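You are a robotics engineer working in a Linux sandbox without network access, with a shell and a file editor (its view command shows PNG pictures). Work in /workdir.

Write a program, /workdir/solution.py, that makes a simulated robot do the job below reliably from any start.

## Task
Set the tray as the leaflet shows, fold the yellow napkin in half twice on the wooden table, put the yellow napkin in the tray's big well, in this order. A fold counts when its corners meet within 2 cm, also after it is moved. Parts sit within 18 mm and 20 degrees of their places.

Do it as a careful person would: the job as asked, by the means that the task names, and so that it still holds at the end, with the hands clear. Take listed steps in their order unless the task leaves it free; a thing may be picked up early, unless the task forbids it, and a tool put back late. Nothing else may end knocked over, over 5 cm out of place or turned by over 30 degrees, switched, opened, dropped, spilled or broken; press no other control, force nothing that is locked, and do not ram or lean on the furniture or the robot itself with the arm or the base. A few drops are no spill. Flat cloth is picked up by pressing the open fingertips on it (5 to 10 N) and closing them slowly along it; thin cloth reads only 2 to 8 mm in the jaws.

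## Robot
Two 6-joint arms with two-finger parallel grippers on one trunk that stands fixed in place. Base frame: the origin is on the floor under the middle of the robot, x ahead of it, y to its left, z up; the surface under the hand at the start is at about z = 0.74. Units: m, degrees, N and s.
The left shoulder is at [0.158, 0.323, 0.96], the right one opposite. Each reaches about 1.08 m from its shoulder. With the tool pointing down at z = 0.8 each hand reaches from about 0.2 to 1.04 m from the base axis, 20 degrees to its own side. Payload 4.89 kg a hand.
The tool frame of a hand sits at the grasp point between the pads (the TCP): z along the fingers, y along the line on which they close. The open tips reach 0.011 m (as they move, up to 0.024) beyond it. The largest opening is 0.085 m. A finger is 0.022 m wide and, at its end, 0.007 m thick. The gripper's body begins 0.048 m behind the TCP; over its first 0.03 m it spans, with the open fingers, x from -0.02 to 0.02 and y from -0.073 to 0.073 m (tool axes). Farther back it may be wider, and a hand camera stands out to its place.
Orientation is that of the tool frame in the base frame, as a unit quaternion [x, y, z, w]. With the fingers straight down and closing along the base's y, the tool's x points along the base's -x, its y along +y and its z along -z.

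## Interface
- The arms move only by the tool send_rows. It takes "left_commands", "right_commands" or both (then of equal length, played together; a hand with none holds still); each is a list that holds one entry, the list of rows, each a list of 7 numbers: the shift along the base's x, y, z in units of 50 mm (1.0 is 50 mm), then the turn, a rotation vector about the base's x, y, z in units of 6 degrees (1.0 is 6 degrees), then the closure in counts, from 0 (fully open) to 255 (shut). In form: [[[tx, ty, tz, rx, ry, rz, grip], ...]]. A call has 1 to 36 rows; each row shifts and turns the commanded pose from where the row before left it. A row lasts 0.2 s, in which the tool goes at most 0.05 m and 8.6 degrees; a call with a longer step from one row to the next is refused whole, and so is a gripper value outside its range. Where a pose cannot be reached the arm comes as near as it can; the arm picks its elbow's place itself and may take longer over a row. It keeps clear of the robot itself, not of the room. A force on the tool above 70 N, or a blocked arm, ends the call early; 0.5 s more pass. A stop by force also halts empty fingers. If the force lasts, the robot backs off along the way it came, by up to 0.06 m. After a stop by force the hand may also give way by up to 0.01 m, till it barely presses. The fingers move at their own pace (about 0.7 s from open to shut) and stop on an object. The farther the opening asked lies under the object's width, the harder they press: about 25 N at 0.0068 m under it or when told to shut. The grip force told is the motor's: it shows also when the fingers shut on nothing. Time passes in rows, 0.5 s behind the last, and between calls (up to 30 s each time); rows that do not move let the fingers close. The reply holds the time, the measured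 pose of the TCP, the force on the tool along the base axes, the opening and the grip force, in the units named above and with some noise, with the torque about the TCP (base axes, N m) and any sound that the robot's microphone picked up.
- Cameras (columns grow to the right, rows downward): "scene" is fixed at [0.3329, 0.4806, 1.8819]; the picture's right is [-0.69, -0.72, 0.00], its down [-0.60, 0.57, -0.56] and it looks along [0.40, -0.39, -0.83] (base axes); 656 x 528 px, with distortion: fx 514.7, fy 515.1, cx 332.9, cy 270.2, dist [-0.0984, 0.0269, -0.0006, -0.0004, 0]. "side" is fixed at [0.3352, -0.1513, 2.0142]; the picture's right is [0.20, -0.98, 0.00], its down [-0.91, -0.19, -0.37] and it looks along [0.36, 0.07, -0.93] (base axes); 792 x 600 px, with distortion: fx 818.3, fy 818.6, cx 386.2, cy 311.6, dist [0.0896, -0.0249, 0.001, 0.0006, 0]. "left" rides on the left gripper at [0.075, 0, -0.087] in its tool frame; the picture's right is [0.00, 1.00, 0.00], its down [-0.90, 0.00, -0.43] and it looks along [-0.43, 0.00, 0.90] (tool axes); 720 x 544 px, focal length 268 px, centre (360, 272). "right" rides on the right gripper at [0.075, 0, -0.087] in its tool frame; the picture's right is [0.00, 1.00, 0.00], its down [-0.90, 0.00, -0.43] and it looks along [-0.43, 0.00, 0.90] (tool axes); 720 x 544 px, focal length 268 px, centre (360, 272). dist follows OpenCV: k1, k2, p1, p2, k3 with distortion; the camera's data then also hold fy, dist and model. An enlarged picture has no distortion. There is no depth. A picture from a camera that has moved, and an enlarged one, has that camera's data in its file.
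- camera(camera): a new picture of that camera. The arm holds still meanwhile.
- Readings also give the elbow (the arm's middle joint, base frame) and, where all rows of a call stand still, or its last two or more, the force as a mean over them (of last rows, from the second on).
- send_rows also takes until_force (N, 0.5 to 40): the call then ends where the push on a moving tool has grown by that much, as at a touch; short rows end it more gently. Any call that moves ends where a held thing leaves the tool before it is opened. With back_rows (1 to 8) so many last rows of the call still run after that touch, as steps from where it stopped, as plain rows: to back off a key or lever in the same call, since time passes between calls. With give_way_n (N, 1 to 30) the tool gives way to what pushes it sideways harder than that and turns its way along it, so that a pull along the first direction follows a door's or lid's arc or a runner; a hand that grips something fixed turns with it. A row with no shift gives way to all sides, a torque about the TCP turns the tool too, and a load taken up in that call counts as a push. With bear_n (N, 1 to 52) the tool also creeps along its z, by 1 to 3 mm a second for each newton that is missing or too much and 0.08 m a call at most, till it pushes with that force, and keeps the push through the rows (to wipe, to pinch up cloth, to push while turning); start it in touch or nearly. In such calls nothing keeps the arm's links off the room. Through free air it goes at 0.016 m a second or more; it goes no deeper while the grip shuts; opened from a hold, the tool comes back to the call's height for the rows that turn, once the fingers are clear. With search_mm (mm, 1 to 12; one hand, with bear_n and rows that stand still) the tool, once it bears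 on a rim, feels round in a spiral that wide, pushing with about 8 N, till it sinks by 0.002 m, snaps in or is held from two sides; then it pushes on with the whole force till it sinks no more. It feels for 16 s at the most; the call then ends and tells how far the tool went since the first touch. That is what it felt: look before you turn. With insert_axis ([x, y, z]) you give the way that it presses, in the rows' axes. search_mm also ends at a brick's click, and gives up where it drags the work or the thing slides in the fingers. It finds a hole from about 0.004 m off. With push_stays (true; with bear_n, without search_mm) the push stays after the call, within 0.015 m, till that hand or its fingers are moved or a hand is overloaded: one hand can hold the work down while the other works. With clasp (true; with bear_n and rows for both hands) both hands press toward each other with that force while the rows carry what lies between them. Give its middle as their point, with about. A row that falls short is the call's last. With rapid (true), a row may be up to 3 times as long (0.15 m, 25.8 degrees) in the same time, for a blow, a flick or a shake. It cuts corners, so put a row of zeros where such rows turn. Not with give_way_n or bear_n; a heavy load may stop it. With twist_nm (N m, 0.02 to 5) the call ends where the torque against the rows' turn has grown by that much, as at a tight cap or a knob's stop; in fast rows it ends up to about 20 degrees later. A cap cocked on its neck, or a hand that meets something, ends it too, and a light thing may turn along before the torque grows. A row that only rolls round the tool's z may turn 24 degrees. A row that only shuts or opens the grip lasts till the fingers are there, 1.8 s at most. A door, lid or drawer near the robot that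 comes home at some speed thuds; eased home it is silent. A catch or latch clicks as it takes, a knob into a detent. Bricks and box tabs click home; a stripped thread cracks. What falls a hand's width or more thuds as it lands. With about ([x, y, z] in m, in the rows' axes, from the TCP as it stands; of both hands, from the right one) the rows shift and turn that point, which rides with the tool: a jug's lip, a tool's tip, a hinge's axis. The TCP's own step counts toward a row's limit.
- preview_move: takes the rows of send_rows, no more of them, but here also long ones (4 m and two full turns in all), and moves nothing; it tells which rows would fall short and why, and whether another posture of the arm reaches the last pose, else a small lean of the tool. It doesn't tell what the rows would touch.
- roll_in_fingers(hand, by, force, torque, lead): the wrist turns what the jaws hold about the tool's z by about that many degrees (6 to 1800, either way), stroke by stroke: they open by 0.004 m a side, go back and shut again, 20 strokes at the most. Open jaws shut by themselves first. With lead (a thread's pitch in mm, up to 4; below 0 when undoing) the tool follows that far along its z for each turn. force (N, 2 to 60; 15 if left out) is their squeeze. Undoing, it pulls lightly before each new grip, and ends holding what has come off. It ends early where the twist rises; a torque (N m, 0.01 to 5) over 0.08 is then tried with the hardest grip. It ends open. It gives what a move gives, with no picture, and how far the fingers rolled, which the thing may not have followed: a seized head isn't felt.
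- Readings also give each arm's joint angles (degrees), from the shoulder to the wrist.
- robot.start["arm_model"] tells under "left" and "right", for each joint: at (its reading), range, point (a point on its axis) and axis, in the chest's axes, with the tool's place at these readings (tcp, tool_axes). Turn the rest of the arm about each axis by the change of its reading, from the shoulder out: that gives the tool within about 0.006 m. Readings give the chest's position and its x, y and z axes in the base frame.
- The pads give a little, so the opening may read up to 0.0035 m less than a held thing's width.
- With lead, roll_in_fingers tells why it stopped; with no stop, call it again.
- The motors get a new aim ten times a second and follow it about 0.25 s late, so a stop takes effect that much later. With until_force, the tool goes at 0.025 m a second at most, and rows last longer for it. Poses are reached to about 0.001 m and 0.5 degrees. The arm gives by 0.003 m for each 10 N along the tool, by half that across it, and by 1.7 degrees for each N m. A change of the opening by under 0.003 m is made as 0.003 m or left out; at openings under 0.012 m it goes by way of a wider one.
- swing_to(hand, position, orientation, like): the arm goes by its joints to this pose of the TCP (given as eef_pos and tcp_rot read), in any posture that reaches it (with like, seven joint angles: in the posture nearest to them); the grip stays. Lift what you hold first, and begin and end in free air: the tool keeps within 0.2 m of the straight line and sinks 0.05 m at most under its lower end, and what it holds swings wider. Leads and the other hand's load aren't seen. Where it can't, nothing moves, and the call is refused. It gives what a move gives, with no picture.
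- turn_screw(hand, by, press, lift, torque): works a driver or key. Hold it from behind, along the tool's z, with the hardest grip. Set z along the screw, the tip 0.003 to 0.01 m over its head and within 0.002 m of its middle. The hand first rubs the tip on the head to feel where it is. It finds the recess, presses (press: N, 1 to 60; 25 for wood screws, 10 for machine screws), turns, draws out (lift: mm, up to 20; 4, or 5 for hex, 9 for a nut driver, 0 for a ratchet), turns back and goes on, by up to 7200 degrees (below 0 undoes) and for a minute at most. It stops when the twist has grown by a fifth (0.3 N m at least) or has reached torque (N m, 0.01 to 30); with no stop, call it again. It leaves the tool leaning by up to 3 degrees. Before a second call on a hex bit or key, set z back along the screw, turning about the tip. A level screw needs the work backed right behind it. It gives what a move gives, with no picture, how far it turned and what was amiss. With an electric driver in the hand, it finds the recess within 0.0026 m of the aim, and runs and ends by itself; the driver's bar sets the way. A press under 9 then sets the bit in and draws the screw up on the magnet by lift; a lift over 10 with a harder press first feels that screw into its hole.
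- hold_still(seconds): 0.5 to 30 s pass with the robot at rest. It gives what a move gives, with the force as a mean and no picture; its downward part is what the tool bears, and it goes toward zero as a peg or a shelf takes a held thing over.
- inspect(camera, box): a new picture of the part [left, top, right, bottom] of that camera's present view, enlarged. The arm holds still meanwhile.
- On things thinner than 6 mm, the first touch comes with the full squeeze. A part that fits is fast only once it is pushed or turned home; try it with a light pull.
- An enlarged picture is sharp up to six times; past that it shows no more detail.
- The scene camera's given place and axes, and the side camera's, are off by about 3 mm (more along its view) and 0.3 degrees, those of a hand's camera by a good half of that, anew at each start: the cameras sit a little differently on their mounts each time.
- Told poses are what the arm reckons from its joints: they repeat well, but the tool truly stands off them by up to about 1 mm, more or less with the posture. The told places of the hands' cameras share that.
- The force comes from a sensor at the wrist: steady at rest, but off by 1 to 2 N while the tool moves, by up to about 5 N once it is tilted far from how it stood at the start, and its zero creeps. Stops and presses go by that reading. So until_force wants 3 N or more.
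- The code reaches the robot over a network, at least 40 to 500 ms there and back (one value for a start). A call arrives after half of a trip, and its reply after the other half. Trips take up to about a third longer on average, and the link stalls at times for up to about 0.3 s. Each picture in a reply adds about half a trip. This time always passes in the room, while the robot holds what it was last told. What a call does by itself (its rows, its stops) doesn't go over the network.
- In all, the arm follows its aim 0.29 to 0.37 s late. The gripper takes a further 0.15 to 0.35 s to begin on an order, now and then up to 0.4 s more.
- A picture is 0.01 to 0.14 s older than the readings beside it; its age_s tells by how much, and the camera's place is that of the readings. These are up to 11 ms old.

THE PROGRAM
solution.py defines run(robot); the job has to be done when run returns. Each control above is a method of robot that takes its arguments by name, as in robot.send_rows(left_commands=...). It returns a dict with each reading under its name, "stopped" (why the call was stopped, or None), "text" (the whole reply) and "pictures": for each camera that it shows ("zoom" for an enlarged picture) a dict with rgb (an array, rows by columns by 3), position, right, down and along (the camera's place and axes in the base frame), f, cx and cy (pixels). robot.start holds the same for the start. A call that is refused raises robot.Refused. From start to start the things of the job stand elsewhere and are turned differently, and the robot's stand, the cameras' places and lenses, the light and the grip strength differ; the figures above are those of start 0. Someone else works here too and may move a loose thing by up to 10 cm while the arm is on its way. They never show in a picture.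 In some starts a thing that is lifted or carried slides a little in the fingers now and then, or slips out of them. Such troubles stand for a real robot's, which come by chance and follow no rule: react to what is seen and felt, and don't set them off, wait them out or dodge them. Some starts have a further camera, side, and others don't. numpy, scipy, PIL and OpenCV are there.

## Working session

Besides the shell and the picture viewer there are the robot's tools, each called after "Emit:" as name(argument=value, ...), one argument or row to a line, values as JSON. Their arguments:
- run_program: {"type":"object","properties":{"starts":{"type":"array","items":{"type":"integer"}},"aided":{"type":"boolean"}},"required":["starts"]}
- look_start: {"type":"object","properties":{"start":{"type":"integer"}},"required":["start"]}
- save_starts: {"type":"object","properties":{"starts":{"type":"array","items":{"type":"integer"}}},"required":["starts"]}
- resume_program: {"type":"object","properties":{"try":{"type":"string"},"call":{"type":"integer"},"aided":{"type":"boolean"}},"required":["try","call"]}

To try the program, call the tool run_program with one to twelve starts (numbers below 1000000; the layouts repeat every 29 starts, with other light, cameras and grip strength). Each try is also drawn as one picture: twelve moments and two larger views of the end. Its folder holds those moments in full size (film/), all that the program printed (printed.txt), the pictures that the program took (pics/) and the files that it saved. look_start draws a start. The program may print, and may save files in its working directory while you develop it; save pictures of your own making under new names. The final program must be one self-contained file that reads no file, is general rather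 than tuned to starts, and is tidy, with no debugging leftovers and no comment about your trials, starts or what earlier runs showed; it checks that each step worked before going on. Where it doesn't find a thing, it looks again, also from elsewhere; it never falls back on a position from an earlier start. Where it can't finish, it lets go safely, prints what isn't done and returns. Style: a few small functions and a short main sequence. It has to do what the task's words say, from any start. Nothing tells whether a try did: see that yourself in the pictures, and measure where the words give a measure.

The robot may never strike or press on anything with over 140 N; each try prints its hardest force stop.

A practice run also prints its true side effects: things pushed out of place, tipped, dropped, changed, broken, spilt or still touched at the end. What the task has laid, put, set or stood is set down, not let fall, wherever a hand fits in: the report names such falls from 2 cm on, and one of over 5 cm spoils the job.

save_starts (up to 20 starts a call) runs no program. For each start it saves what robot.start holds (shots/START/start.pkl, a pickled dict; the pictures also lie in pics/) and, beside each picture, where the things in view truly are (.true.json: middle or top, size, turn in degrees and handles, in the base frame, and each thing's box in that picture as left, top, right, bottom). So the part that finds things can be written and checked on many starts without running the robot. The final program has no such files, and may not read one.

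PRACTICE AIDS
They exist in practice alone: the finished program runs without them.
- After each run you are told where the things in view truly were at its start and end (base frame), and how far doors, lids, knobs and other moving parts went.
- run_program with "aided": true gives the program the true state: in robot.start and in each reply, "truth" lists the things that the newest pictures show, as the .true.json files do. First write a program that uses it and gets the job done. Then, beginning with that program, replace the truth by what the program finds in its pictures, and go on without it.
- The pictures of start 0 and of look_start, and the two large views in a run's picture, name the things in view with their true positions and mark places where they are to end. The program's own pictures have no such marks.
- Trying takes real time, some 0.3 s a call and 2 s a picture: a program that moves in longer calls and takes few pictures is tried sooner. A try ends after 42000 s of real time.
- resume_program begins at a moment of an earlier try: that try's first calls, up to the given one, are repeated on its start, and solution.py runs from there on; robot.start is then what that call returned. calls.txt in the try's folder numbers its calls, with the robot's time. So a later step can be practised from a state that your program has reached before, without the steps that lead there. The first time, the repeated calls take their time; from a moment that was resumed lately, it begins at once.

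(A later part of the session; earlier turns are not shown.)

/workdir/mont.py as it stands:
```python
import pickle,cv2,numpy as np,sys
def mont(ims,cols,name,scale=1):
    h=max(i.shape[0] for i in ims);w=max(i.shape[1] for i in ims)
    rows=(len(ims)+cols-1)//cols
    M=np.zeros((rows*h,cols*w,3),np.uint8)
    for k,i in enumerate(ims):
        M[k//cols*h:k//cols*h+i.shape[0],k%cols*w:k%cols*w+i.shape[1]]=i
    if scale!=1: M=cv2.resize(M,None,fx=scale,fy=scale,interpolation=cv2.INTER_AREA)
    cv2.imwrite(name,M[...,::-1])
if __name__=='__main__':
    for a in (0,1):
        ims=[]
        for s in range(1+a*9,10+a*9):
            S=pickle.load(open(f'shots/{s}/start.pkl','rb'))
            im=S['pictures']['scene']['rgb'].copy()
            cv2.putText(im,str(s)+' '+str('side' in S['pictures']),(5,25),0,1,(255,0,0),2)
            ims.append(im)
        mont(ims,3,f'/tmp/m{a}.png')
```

View /tmp/m0.png

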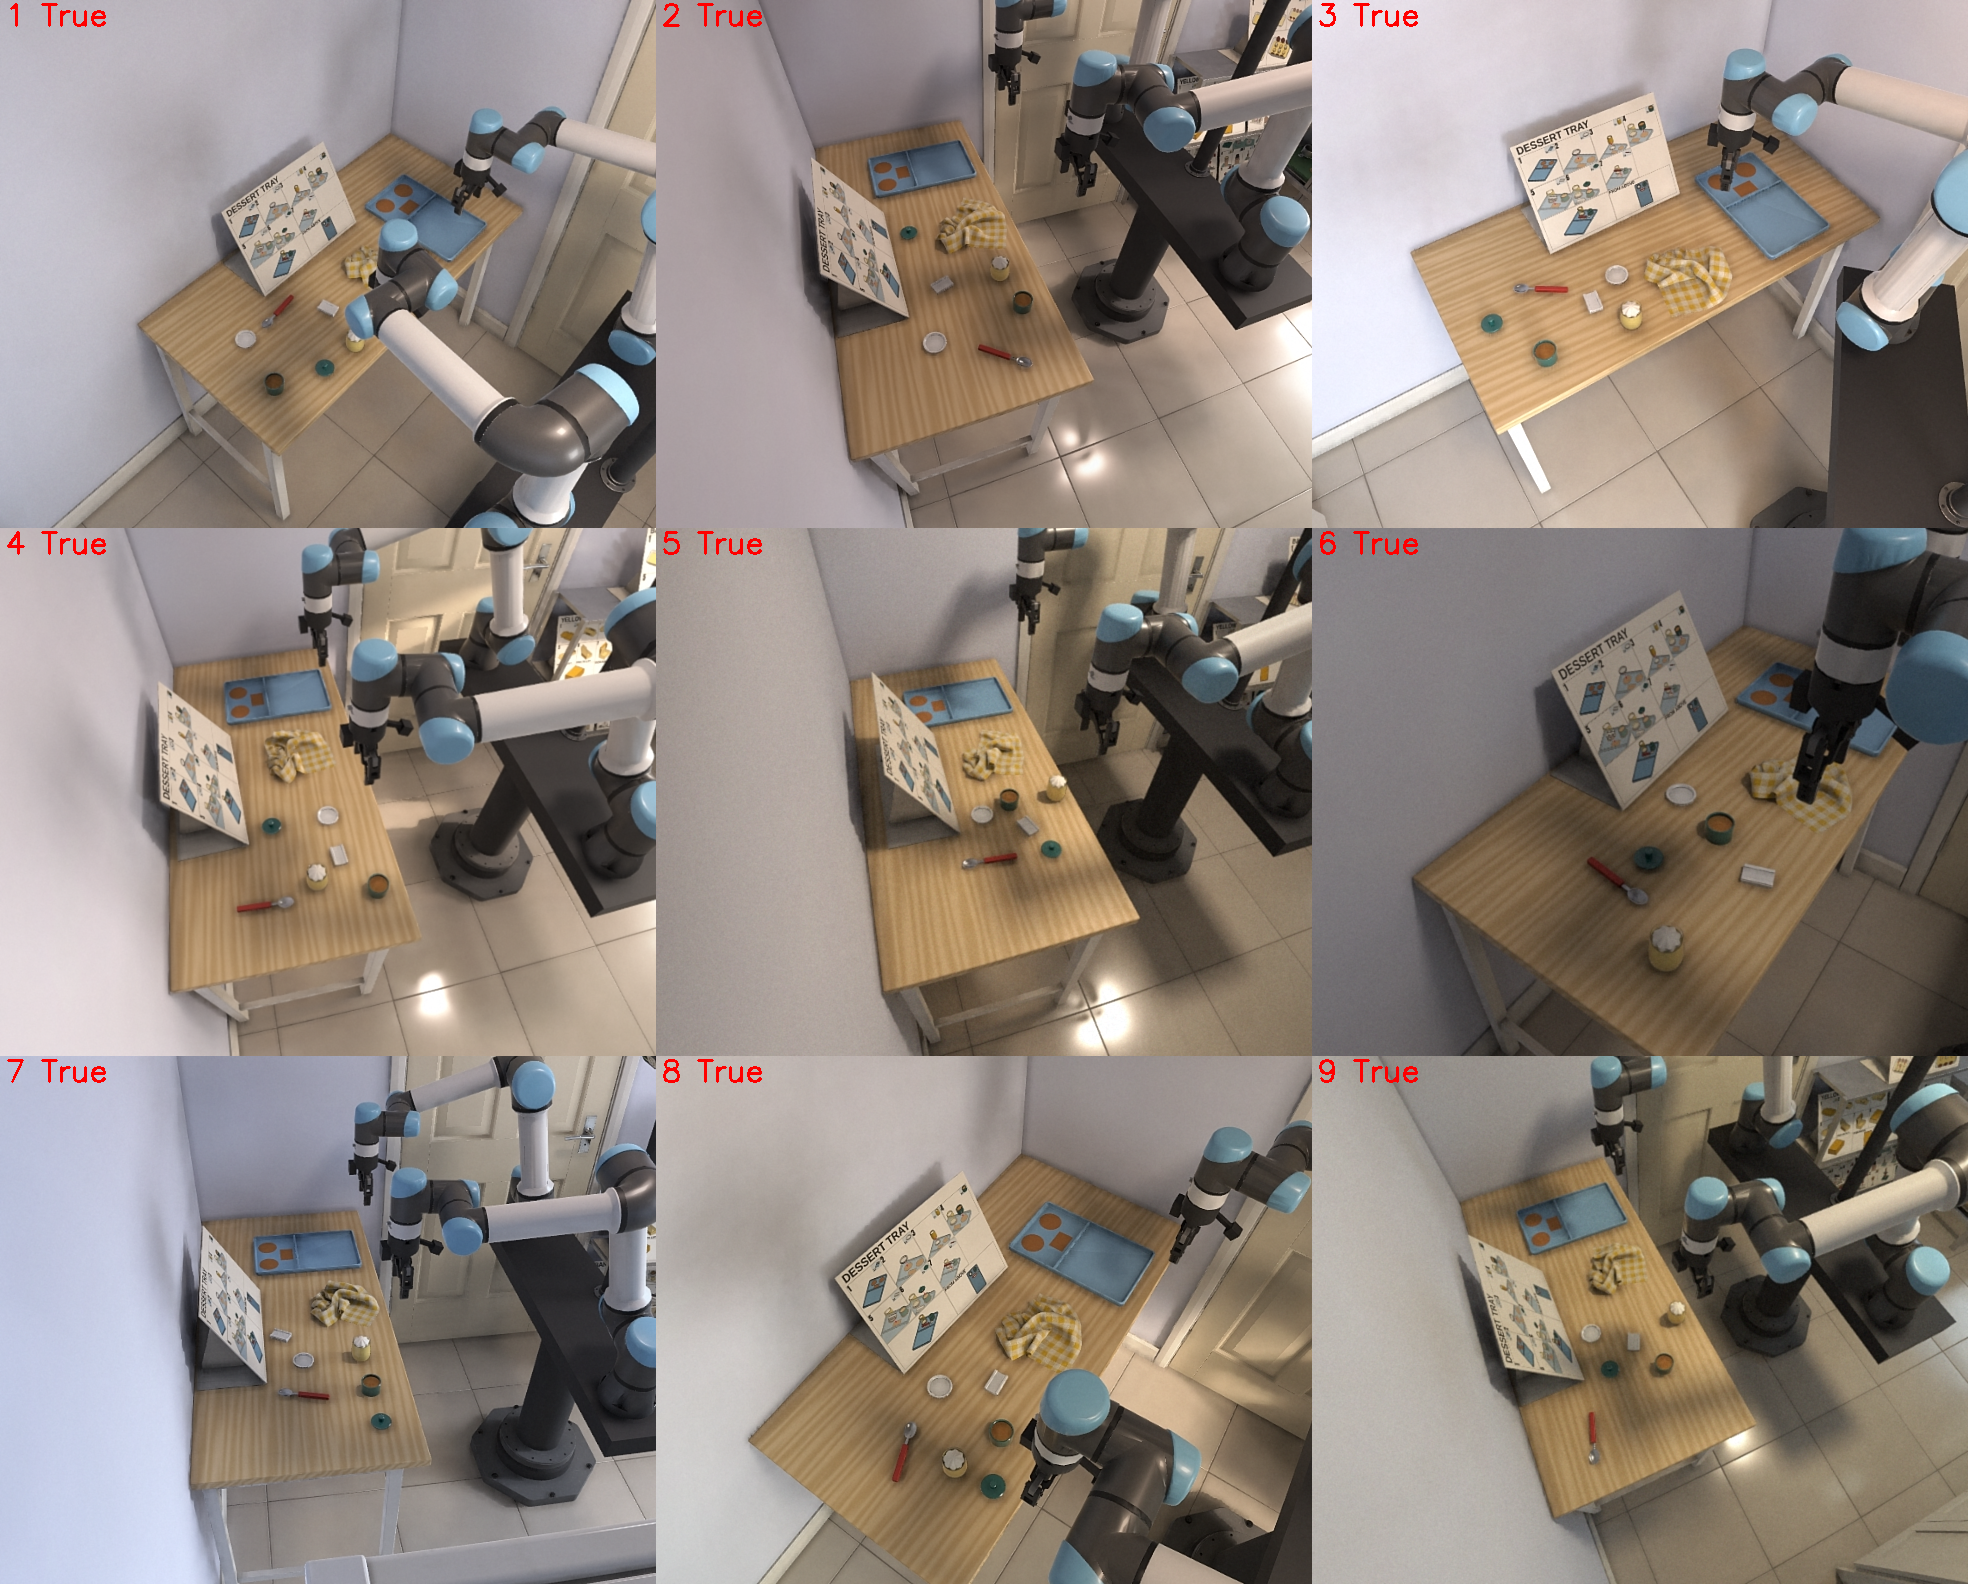

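View /tmp/m1.png

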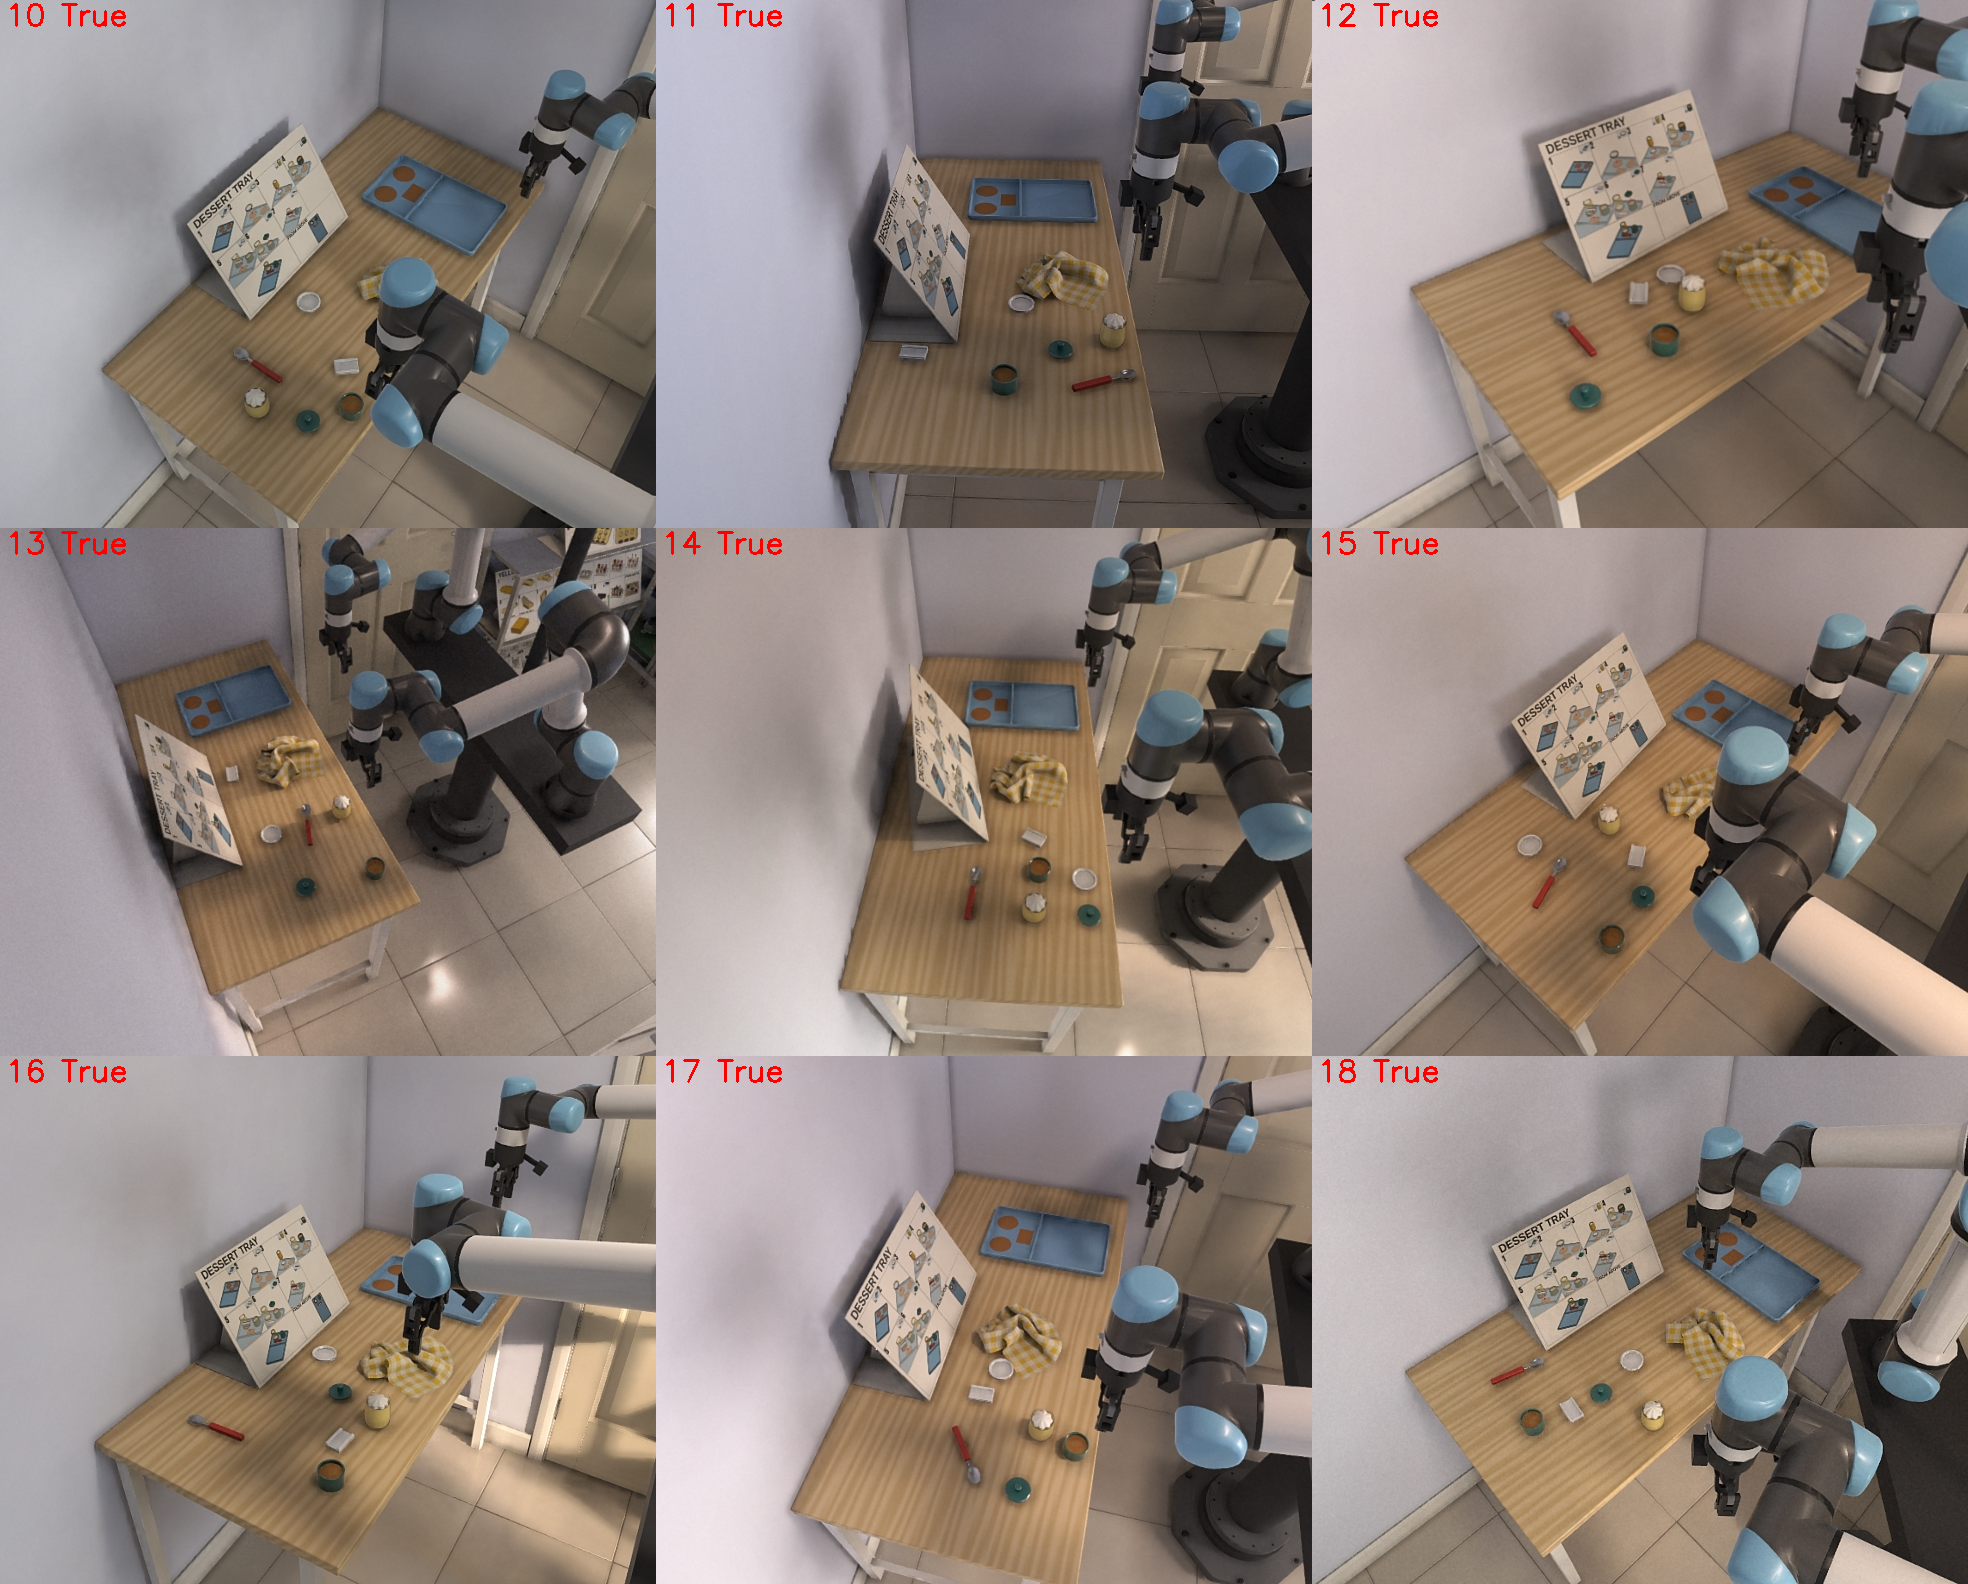

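```bash
cd /workdir; cat > tr.py <<'E'
import json,glob,pickle
def truth(s):
    T={}
    for f in sorted(glob.glob(f'shots/{s}/pics/*.true.json')):
        for t in json.load(open(f))['things']:
            T.setdefault(t['name'],t)
    return T
if __name__=='__main__':
  for s in range(20):
    T=truth(s); S=pickle.load(open(f'shots/{s}/start.pkl','rb'))
    print('==',s,list(S['pictures']),S['left_eef_pos'],S['right_eef_pos'],S['chest position'],S['pictures']['scene']['position'],S['pictures'].get('side',{}).get('position'))
    print('  table',T['wooden table'], 'tray',T['serving tray']['centre'],T['serving tray']['yaw'],T['serving tray']['size'])
    print('  ',[(n.split()[-1],t['centre'][:2],t['yaw']) for n,t in T.items() if 'tilt' in t and 'tray' not in n])
    n=T['yellow napkin']; print('  ',n['centre'],n['own_corners'],n['lies_open'],n['top_z'])
E
python3 tr.py
```

```text
== 0 ['scene', 'right', 'left', 'side'] [0.4058, 0.581, 0.9832] [0.6745, -0.3842, 1.056] [0.0, 0.0, 0.9601] [0.3329 0.4806 1.8819] [ 0.3352 -0.1513  2.0142]
  table {'name': 'wooden table', 'top': [0.898, -0.095, 0.74], 'size': [1.17, 0.575], 'yaw': -90.0} tray [0.825, -0.42, 0.749] -90.0 [0.22, 0.36, 0.018]
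   [('saucer', [0.862, 0.045], 106.0), ('glass', [0.929, 0.396], 19.0), ('pot', [0.743, 0.264], -49.0), ('rest', [0.832, 0.219], -71.0), ('lid', [0.679, 0.119], -175.0), ('spoon', [0.897, 0.249], -88.0)]
   [0.794, -0.132, 0.757] [[0.835, -0.115, 0.741], [0.862, -0.163, 0.75], [0.75, -0.274, 0.741], [0.737, -0.022, 0.742]] 0.34 0.8
== 1 ['scene', 'right', 'left', 'side'] [0.5328, 0.1748, 1.0803] [0.6205, -0.287, 1.0526] [0.0001, 0.0, 0.96] [0.0457 0.9062 2.3269] [ 0.4576 -0.0252  2.0024]
  table {'name': 'wooden table', 'top': [0.897, -0.095, 0.74], 'size': [1.17, 0.575], 'yaw': -90.0} tray [0.825, -0.42, 0.749] -90.0 [0.22, 0.36, 0.018]
   [('saucer', [0.914, 0.32], -106.0), ('glass', [0.668, 0.121], 122.0), ('pot', [0.743, 0.37], 34.0), ('rest', [0.812, 0.078], 12.0), ('lid', [0.68, 0.235], -93.0), ('spoon', [0.913, 0.188], 97.0)]
   [0.808, -0.136, 0.756] [[0.845, -0.095, 0.741], [0.893, -0.173, 0.759], [0.813, -0.254, 0.741], [0.716, -0.037, 0.741]] 0.34 0.788
== 2 ['scene', 'right', 'left', 'side'] [0.5339, 0.1698, 1.0411] [0.5524, -0.2421, 1.0536] [-0.0001, 0.0, 0.96] [0.9671 0.8233 1.6792] [-0.0988  1.2602  1.9822]
  table {'name': 'wooden table', 'top': [0.897, -0.045, 0.74], 'size': [1.17, 0.575], 'yaw': -90.0} tray [0.825, -0.37, 0.749] -90.0 [0.22, 0.36, 0.018]
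   [('saucer', [0.946, 0.329], -56.0), ('glass', [0.715, 0.175], -84.0), ('pot', [0.691, 0.293], 150.0), ('rest', [0.882, 0.16], 17.0), ('lid', [0.931, -0.068], 144.0), ('spoon', [0.787, 0.42], 141.0)]
   [0.754, -0.027, 0.754] [[0.792, -0.011, 0.741], [0.832, -0.076, 0.748], [0.721, -0.175, 0.741], [0.665, 0.084, 0.742]] 0.39 0.788
== 3 ['scene', 'right', 'left', 'side'] [0.4439, 0.4316, 1.0502] [0.4907, -0.5565, 1.0451] [-0.0001, 0.0001, 0.96] [0.4648 0.4095 1.9452] [ 0.4604 -0.9105  2.1033]
  table {'name': 'wooden table', 'top': [0.674, -0.595, 0.74], 'size': [1.17, 0.575], 'yaw': -135.0} tray [0.393, -0.774, 0.749] -135.0 [0.22, 0.36, 0.018]
   [('saucer', [0.73, -0.432], 133.0), ('glass', [0.66, -0.305], -24.0), ('pot', [0.832, -0.166], 35.0), ('rest', [0.767, -0.337], 125.0), ('lid', [0.992, -0.219], -2.0), ('spoon', [0.909, -0.345], 11.0)]
   [0.563, -0.476, 0.755] [[0.618, -0.477, 0.741], [0.591, -0.556, 0.752], [0.496, -0.557, 0.741], [0.567, -0.34, 0.741]] 0.36 0.795
== 4 ['scene', 'right', 'left', 'side'] [0.6788, 0.176, 1.0207] [0.69, -0.2874, 0.9931] [0.0001, 0.0001, 0.96] [0.8714 0.7487 1.7255] [ 0.2561 -0.3798  2.3066]
  table {'name': 'wooden table', 'top': [0.897, -0.095, 0.74], 'size': [1.17, 0.575], 'yaw': -90.0} tray [0.825, -0.42, 0.749] -90.0 [0.22, 0.36, 0.018]
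   [('saucer', [0.75, 0.114], 153.0), ('glass', [0.817, 0.305], -179.0), ('pot', [0.672, 0.355], -62.0), ('rest', [0.747, 0.244], 94.0), ('lid', [0.909, 0.115], -86.0), ('spoon', [0.955, 0.341], 177.0)]
   [0.818, -0.127, 0.756] [[0.832, -0.088, 0.741], [0.908, -0.124, 0.743], [0.854, -0.219, 0.741], [0.683, -0.064, 0.741]] 0.36 0.797
== 5 ['scene', 'right', 'left', 'side'] [0.6253, 0.2672, 1.0133] [0.6102, -0.2385, 1.0494] [0.0001, -0.0001, 0.9601] [1.0507 0.8908 1.6207] [0.0947 1.2103 2.1802]
  table {'name': 'wooden table', 'top': [0.897, 0.005, 0.74], 'size': [1.17, 0.575], 'yaw': -90.0} tray [0.825, -0.32, 0.749] -90.0 [0.22, 0.36, 0.018]
   [('saucer', [0.874, 0.205], -111.0), ('glass', [0.651, 0.191], -84.0), ('pot', [0.789, 0.183], -177.0), ('rest', [0.766, 0.277], 109.0), ('lid', [0.732, 0.364], 156.0), ('spoon', [0.894, 0.352], -5.0)]
   [0.789, -0.007, 0.756] [[0.818, 0.016, 0.741], [0.867, -0.052, 0.751], [0.776, -0.154, 0.741], [0.714, 0.084, 0.742]] 0.33 0.795
== 6 ['scene', 'right', 'left', 'side'] [0.6125, 0.3166, 1.0837] [0.6522, -0.1939, 1.0514] [0.0, -0.0, 0.9601] [0.4574 0.8809 1.5541] [ 0.9087 -0.0687  2.0629]
  table {'name': 'wooden table', 'top': [0.897, 0.005, 0.74], 'size': [1.17, 0.575], 'yaw': -90.0} tray [0.825, -0.32, 0.749] -90.0 [0.22, 0.36, 0.018]
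   [('saucer', [0.924, 0.141], -120.0), ('glass', [0.734, 0.465], 126.0), ('pot', [0.808, 0.187], -132.0), ('rest', [0.697, 0.236], -160.0), ('lid', [0.877, 0.315], 57.0), ('spoon', [0.891, 0.39], 173.0)]
   [0.755, -0.022, 0.755] [[0.803, 0.015, 0.741], [0.829, -0.047, 0.758], [0.757, -0.164, 0.741], [0.655, 0.074, 0.741]] 0.35 0.79
== 7 ['scene', 'right', 'left', 'side'] [0.6427, 0.2076, 1.0698] [0.6334, -0.3689, 0.9887] [0.0, -0.0001, 0.9601] [0.9671 1.4424 2.0421] [0.2002 0.8539 1.1591]
  table {'name': 'wooden table', 'top': [0.898, -0.095, 0.74], 'size': [1.17, 0.575], 'yaw': -90.0} tray [0.825, -0.42, 0.749] -90.0 [0.22, 0.36, 0.018]
   [('saucer', [0.884, 0.115], -99.0), ('glass', [0.717, 0.116], 118.0), ('pot', [0.711, 0.247], -114.0), ('rest', [0.941, 0.001], 150.0), ('lid', [0.704, 0.368], -123.0), ('spoon', [0.896, 0.247], -15.0)]
   [0.749, -0.118, 0.756] [[0.782, -0.084, 0.74], [0.838, -0.163, 0.751], [0.749, -0.227, 0.741], [0.674, -0.01, 0.741]] 0.33 0.79
== 8 ['scene', 'right', 'left', 'side'] [0.6195, 0.306, 1.0335] [0.6279, -0.3139, 0.987] [0.0001, -0.0002, 0.9602] [0.5728 0.5594 1.8572] [ 0.4525 -0.1489  1.9898]
  table {'name': 'wooden table', 'top': [0.948, -0.045, 0.74], 'size': [1.17, 0.575], 'yaw': -90.0} tray [0.875, -0.37, 0.749] -90.0 [0.22, 0.36, 0.018]
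   [('saucer', [0.957, 0.19], -53.0), ('glass', [0.812, 0.327], -170.0), ('pot', [0.769, 0.209], 16.0), ('rest', [0.851, 0.106], 95.0), ('lid', [0.719, 0.316], 75.0), ('spoon', [0.928, 0.362], -68.0)]
   [0.845, -0.068, 0.754] [[0.87, -0.035, 0.741], [0.936, -0.072, 0.754], [0.901, -0.181, 0.742], [0.722, -0.003, 0.743]] 0.36 0.788
== 9 ['scene', 'right', 'left', 'side'] [0.6588, 0.2008, 1.0091] [0.6772, -0.2767, 1.0116] [0.0, -0.0, 0.9599] [0.9859 0.6523 1.8204] [0.2416 0.8651 1.946 ]
  table {'name': 'wooden table', 'top': [0.897, -0.045, 0.74], 'size': [1.17, 0.575], 'yaw': -90.0} tray [0.825, -0.37, 0.749] -90.0 [0.22, 0.36, 0.018]
   [('saucer', [0.923, 0.101], 91.0), ('glass', [0.66, 0.156], -62.0), ('pot', [0.764, 0.287], -110.0), ('rest', [0.815, 0.181], -115.0), ('lid', [0.913, 0.234], -170.0), ('spoon', [1.028, 0.399], 73.0)]
   [0.777, -0.093, 0.756] [[0.81, -0.051, 0.741], [0.849, -0.118, 0.751], [0.801, -0.212, 0.741], [0.685, -0.005, 0.741]] 0.33 0.797
== 10 ['scene', 'right', 'left', 'side'] [0.5986, 0.2683, 1.0768] [0.6195, -0.392, 1.0047] [-0.0, 0.0001, 0.96] [0.369  0.7562 2.0901] [ 0.4911 -0.3553  2.0074]
  table {'name': 'wooden table', 'top': [0.947, -0.095, 0.74], 'size': [1.17, 0.575], 'yaw': -90.0} tray [0.875, -0.42, 0.749] -90.0 [0.22, 0.36, 0.018]
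   [('saucer', [0.959, 0.057], 146.0), ('glass', [0.876, 0.355], 4.0), ('pot', [0.704, 0.233], 163.0), ('rest', [0.776, 0.151], 42.0), ('lid', [0.765, 0.314], 2.0), ('spoon', [0.947, 0.271], 0.0)]
   [0.811, -0.113, 0.756] [[0.835, -0.087, 0.741], [0.876, -0.157, 0.742], [0.804, -0.232, 0.742], [0.748, -0.006, 0.741]] 0.31 0.792
== 11 ['scene', 'right', 'left', 'side'] [0.636, 0.2877, 1.0182] [0.535, -0.1688, 1.0488] [-0.0002, 0.0001, 0.96] [0.8787 1.2897 1.6905] [ 0.2485 -0.1003  2.2898]
  table {'name': 'wooden table', 'top': [0.898, 0.005, 0.74], 'size': [1.17, 0.575], 'yaw': -90.0} tray [0.825, -0.32, 0.749] -90.0 [0.22, 0.36, 0.018]
   [('saucer', [0.855, 0.151], 163.0), ('glass', [0.66, 0.266], -67.0), ('pot', [0.889, 0.403], 5.0), ('rest', [1.082, 0.323], -3.0), ('lid', [0.772, 0.3], 92.0), ('spoon', [0.687, 0.386], -160.0)]
   [0.772, 0.051, 0.754] [[0.803, 0.065, 0.741], [0.85, 0.01, 0.745], [0.754, -0.043, 0.74], [0.691, 0.164, 0.741]] 0.34 0.789
== 12 ['scene', 'right', 'left', 'side'] [0.4666, -0.0823, 1.0338] [0.4115, -0.56, 0.9988] [0.0001, 0.0001, 0.9601] [0.6959 0.4759 1.5457] [ 0.2733 -0.2976  2.0305]
  table {'name': 'wooden table', 'top': [0.674, -0.595, 0.74], 'size': [1.17, 0.575], 'yaw': -135.0} tray [0.393, -0.774, 0.749] -135.0 [0.22, 0.36, 0.018]
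   [('saucer', [0.761, -0.484], -138.0), ('glass', [0.712, -0.399], -130.0), ('pot', [0.755, -0.281], -117.0), ('rest', [0.821, -0.417], 95.0), ('lid', [0.877, -0.145], 86.0), ('spoon', [0.928, -0.292], -48.0)]
   [0.558, -0.528, 0.755] [[0.601, -0.534, 0.741], [0.56, -0.623, 0.748], [0.444, -0.577, 0.741], [0.589, -0.396, 0.741]] 0.37 0.792
== 13 ['scene', 'right', 'left', 'side'] [0.651, 0.2191, 1.0113] [0.5244, -0.1976, 0.9888] [0.0, 0.0, 0.96] [1.0411 0.8991 2.0423] [ 0.3894 -0.2319  2.0023]
  table {'name': 'wooden table', 'top': [0.898, -0.095, 0.74], 'size': [1.17, 0.575], 'yaw': -90.0} tray [0.825, -0.42, 0.749] -90.0 [0.22, 0.36, 0.018]
   [('saucer', [0.893, 0.141], -80.0), ('glass', [0.676, 0.157], -18.0), ('pot', [0.674, 0.368], -100.0), ('rest', [0.928, -0.113], -101.0), ('lid', [0.867, 0.335], -42.0), ('spoon', [0.783, 0.154], -107.0)]
   [0.764, -0.091, 0.755] [[0.795, -0.072, 0.741], [0.845, -0.135, 0.747], [0.773, -0.17, 0.741], [0.668, 0.009, 0.741]] 0.34 0.79
== 14 ['scene', 'right', 'left', 'side'] [0.655, 0.3393, 1.0501] [0.6507, -0.2395, 0.9785] [0.0002, -0.0001, 0.9601] [0.8681 0.8012 1.7233] [ 0.3976 -0.1784  2.0069]
  table {'name': 'wooden table', 'top': [0.897, -0.045, 0.74], 'size': [1.17, 0.575], 'yaw': -90.0} tray [0.825, -0.37, 0.749] -90.0 [0.22, 0.36, 0.018]
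   [('saucer', [0.667, 0.261], 100.0), ('glass', [0.788, 0.355], -136.0), ('pot', [0.777, 0.248], 180.0), ('rest', [0.788, 0.149], 153.0), ('lid', [0.661, 0.354], -61.0), ('spoon', [0.933, 0.31], -96.0)]
   [0.816, -0.048, 0.755] [[0.861, -0.012, 0.741], [0.904, -0.083, 0.752], [0.839, -0.166, 0.741], [0.716, 0.044, 0.741]] 0.35 0.791
== 15 ['scene', 'right', 'left', 'side'] [0.559, 0.2517, 1.0778] [0.6327, -0.1924, 0.9892] [0.0001, 0.0001, 0.9599] [0.4081 0.6182 1.7773] [ 0.9773 -0.1105  2.0809]
  table {'name': 'wooden table', 'top': [0.947, -0.045, 0.74], 'size': [1.17, 0.575], 'yaw': -90.0} tray [0.875, -0.37, 0.749] -90.0 [0.22, 0.36, 0.018]
   [('saucer', [1.032, 0.319], -178.0), ('glass', [0.921, 0.15], -76.0), ('pot', [0.713, 0.365], 63.0), ('rest', [0.814, 0.17], -58.0), ('lid', [0.733, 0.241], -80.0), ('spoon', [0.921, 0.355], -72.0)]
   [0.806, -0.071, 0.754] [[0.842, -0.03, 0.741], [0.886, -0.108, 0.741], [0.812, -0.158, 0.741], [0.704, 0.016, 0.743]] 0.37 0.788
== 16 ['scene', 'right', 'left', 'side'] [0.6141, 0.1637, 1.0161] [0.6713, -0.4454, 1.0436] [-0.0001, -0.0001, 0.9602] [0.2668 1.0744 1.6956] [ 0.9196 -0.0958  2.0738]
  table {'name': 'wooden table', 'top': [0.898, -0.095, 0.74], 'size': [1.17, 0.575], 'yaw': -90.0} tray [0.825, -0.42, 0.749] -90.0 [0.22, 0.36, 0.018]
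   [('saucer', [0.932, -0.002], -115.0), ('glass', [0.711, 0.145], 123.0), ('pot', [0.71, 0.339], 111.0), ('rest', [0.749, 0.238], -95.0), ('lid', [0.827, 0.103], -100.0), ('spoon', [0.996, 0.339], 3.0)]
   [0.754, -0.061, 0.755] [[0.782, -0.036, 0.741], [0.846, -0.092, 0.761], [0.741, -0.16, 0.742], [0.677, 0.041, 0.746]] 0.36 0.799
== 17 ['scene', 'right', 'left', 'side'] [0.6294, 0.2537, 1.0169] [0.5717, -0.3323, 0.9783] [-0.0001, -0.0, 0.96] [0.7232 0.7125 1.7703] [0.1819 1.0834 2.314 ]
  table {'name': 'wooden table', 'top': [0.898, -0.095, 0.74], 'size': [1.17, 0.575], 'yaw': -90.0} tray [0.825, -0.42, 0.749] -90.0 [0.22, 0.36, 0.018]
   [('saucer', [0.853, 0.058], 145.0), ('glass', [0.73, 0.196], -103.0), ('pot', [0.649, 0.221], -90.0), ('rest', [0.881, 0.138], 4.0), ('lid', [0.75, 0.34], 113.0), ('spoon', [0.876, 0.291], 126.0)]
   [0.843, -0.049, 0.757] [[0.886, -0.023, 0.741], [0.887, -0.109, 0.741], [0.832, -0.15, 0.742], [0.797, 0.073, 0.741]] 0.31 0.795
== 18 ['scene', 'right', 'left', 'side'] [0.5594, -0.0347, 1.0219] [0.5555, -0.5791, 0.9957] [-0.0, -0.0002, 0.9598] [0.676  0.2558 1.7839] [ 0.8168 -0.4622  2.0672]
  table {'name': 'wooden table', 'top': [0.674, -0.595, 0.74], 'size': [1.17, 0.575], 'yaw': -135.0} tray [0.393, -0.774, 0.749] -135.0 [0.22, 0.36, 0.018]
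   [('saucer', [0.725, -0.439], 110.0), ('glass', [0.668, -0.271], -52.0), ('pot', [0.945, -0.251], 146.0), ('rest', [0.861, -0.292], -54.0), ('lid', [0.794, -0.34], -59.0), ('spoon', [1.009, -0.395], -149.0)]
   [0.54, -0.515, 0.758] [[0.575, -0.52, 0.741], [0.569, -0.601, 0.768], [0.479, -0.566, 0.741], [0.556, -0.389, 0.744]] 0.3 0.799
== 19 ['scene', 'right', 'left', 'side'] [0.4415, 0.4342, 1.037] [0.4842, -0.5171, 1.0308] [0.0001, 0.0001, 0.96] [0.7768 0.568  1.7454] [0.4305 0.0668 2.1364]
  table {'name': 'wooden table', 'top': [0.674, -0.595, 0.74], 'size': [1.17, 0.575], 'yaw': -135.0} tray [0.393, -0.774, 0.749] -135.0 [0.22, 0.36, 0.018]
   [('saucer', [0.833, -0.423], -78.0), ('glass', [0.745, -0.223], -69.0), ('pot', [0.878, -0.179], -51.0), ('rest', [0.709, -0.409], -170.0), ('lid', [0.997, -0.235], -55.0), ('spoon', [0.974, -0.36], -25.0)]
   [0.619, -0.518, 0.756] [[0.656, -0.516, 0.741], [0.645, -0.603, 0.741], [0.557, -0.549, 0.741], [0.635, -0.385, 0.743]] 0.32 0.799
```

```bash
cd /workdir; cat > solution.py <<'E'
import numpy as np, cv2
def run(robot):
    p = robot.start['pictures']['side']
    for box in ([235,45,525,270],[240,70,380,170],[370,85,520,185],[240,125,380,240],[360,135,500,265],[350,265,520,420],[520,230,700,480],[100,160,370,400]):
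        r = robot.inspect(camera='side', box=box)
        print(r['text'], {k:(v if k!='rgb' else v.shape) for k,v in r['pictures']['zoom'].items()})
E
```

```text
(no output)
```

Emit:
run_program(
  starts=[0],
  aided=true,
)

```text
start 0: the program ran to its end; ended at 4 s after 8 calls; force stops 0; side effects: none; picture: runs/002_start0/film.png
truly, at the start (base frame, m): small saucer middle [0.862, 0.045, 0.745], turned 106.0 degrees; small pudding glass middle [0.929, 0.396, 0.774], turned 19.0 degrees; crumb pot middle [0.743, 0.264, 0.757], turned -49.0 degrees; spoon rest middle [0.832, 0.219, 0.746], turned -71.0 degrees; crumb pot lid middle [0.679, 0.119, 0.753], turned -175.0 degrees; red sundae spoon middle [0.897, 0.249, 0.746], turned -88.0 degrees; yellow napkin middle [0.794, -0.132, 0.757], its own corners [[0.835, -0.115, 0.741], [0.862, -0.163, 0.75], [0.75, -0.274, 0.741], [0.737, -0.022, 0.742]], 34% lying open; wooden table top [0.898, -0.095, 0.74], turned -90.0 degrees; tray's big well top [0.753, -0.42, 0.745], turned -90.0 degrees; serving tray middle [0.825, -0.42, 0.749], turned -90.0 degrees
truly, at the end (base frame, m): small saucer middle [0.862, 0.045, 0.745], turned 106.0 degrees; small pudding glass middle [0.929, 0.396, 0.774], turned 19.0 degrees; crumb pot middle [0.743, 0.264, 0.757], turned -49.0 degrees; spoon rest middle [0.832, 0.219, 0.746], turned -71.0 degrees; crumb pot lid middle [0.679, 0.119, 0.753], turned -175.0 degrees; red sundae spoon middle [0.897, 0.249, 0.746], turned -88.0 degrees; yellow napkin middle [0.794, -0.132, 0.757], its own corners [[0.835, -0.115, 0.741], [0.862, -0.163, 0.75], [0.75, -0.274, 0.741], [0.737, -0.022, 0.742]], 34% lying open; wooden table top [0.898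, -0.095, 0.74], turned -90.0 degrees; tray's big well top [0.753, -0.42, 0.745], turned -90.0 degrees; serving tray middle [0.825, -0.42, 0.749], turned -90.0 degrees
2.69 times; it has an f, cx and cy of its own {'position': array([ 0.3352, -0.1513,  2.0142]), 'right': array([ 0.2003, -0.9797,  0.    ]), 'down': array([-0.9109, -0.1862, -0.3683]), 'along': array([ 0.3608,  0.0738, -0.9297]), 'f': 2204.7, 'cx': 412.6, 'cy': 712.1, 'age_s': 0.042, 'rgb': (600, 792, 3)}
5.69 times; it has an f, cx and cy of its own {'position': array([ 0.3352, -0.1513,  2.0142]), 'right': array([ 0.2003, -0.9797,  0.    ]), 'down': array([-0.9109, -0.1862, -0.3683]), 'along': array([ 0.3608,  0.0738, -0.9297]), 'f': 4652.4, 'cx': 827.0, 'cy': 1382.7, 'age_s': 0.053, 'rgb': (600, 792, 3)}
5.30 times; it has an f, cx and cy of its own {'position': array([ 0.3352, -0.1513,  2.0142]), 'right': array([ 0.2003, -0.9797,  0.    ]), 'down': array([-0.9109, -0.1862, -0.3683]), 'along': array([ 0.3608,  0.0738, -0.9297]), 'f': 4339.2, 'cx': 85.5, 'cy': 1231.4, 'age_s': 0.047, 'rgb': (600, 792, 3)}
5.25 times; it has an f, cx and cy of its own {'position': array([ 0.3352, -0.1513,  2.0142]), 'right': array([ 0.2003, -0.9797,  0.    ]), 'down': array([-0.9109, -0.1862, -0.3683]), 'along': array([ 0.3608,  0.0738, -0.9297]), 'f': 4293.6, 'cx': 794.5, 'cy': 975.0, 'age_s': 0.038, 'rgb': (600, 792, 3)}
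4.64 times; it has an f, cx and cy of its own {'position': array([ 0.3352, -0.1513,  2.0142]), 'right': array([ 0.2003, -0.9797,  0.    ]), 'down': array([-0.9109, -0.1862, -0.3683]), 'along': array([ 0.3608,  0.0738, -0.9297]), 'f': 3798.6, 'cx': 193.2, 'cy': 816.3, 'age_s': 0.049, 'rgb': (600, 792, 3)}
3.88 times; it has an f, cx and cy of its own {'position': array([ 0.3352, -0.1513,  2.0142]), 'right': array([ 0.2003, -0.9797,  0.    ]), 'down': array([-0.9109, -0.1862, -0.3683]), 'along': array([ 0.3608,  0.0738, -0.9297]), 'f': 3175.6, 'cx': 207.1, 'cy': 180.5, 'age_s': 0.036, 'rgb': (600, 792, 3)}
2.42 times; it has an f, cx and cy of its own {'position': array([ 0.3352, -0.1513,  2.0142]), 'right': array([ 0.2003, -0.9797,  0.    ]), 'down': array([-0.9109, -0.1862, -0.3683]), 'along': array([ 0.3608,  0.0738, -0.9297]), 'f': 1977.4, 'cx': -138.8, 'cy': 196.4, 'age_s': 0.034, 'rgb': (600, 792, 3)}
2.51 times; it has an f, cx and cy of its own {'position': array([ 0.3352, -0.1513,  2.0142]), 'right': array([ 0.2003, -0.9797,  0.    ]), 'down': array([-0.9109, -0.1862, -0.3683]), 'along': array([ 0.3608,  0.0738, -0.9297]), 'f': 2052.3, 'cx': 771.5, 'cy': 379.1, 'age_s': 0.055, 'rgb': (600, 792, 3)}
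```

```bash
cd /workdir; ls runs/002_start0 runs/002_start0/*; cat runs/002_start0/calls.txt; python3 -c "
import cv2,glob
from mont import mont
fs=sorted(glob.glob('runs/002_start0/pics/*zoom*.png'))
ims=[cv2.imread(f)[...,::-1] for f in fs]
mont(ims[1:5],2,'/tmp/a.png');mont([ims[0]]+ims[5:],2,'/tmp/b.png')"
```

```text
runs/002_start0/calls.txt
runs/002_start0/film.png
runs/002_start0/printed.txt
runs/002_start0/solution.py

runs/002_start0:
calls.txt
film
film.png
pics
printed.txt
solution.py

runs/002_start0/film:
00_0s.png
01_0s.png
02_0s.png
03_0s.png
04_0s.png
05_0s.png
06_4s.png
07_4s.png
08_4s.png
09_4s.png
10_4s.png
11_4s.png

runs/002_start0/pics:
000_left.json
000_left.png
000_right.json
000_right.png
000_scene.json
000_scene.png
000_side.json
000_side.png
001_zoom.json
001_zoom.png
002_zoom.json
002_zoom.png
003_zoom.json
003_zoom.png
004_zoom.json
004_zoom.png
005_zoom.json
005_zoom.png
006_zoom.json
006_zoom.png
007_zoom.json
007_zoom.png
008_zoom.json
008_zoom.png
1 0.2 s inspect
2 0.6 s inspect
3 1.1 s inspect
4 1.5 s inspect
5 2.0 s inspect
6 2.5 s inspect
7 2.9 s inspect
8 3.3 s inspect
```

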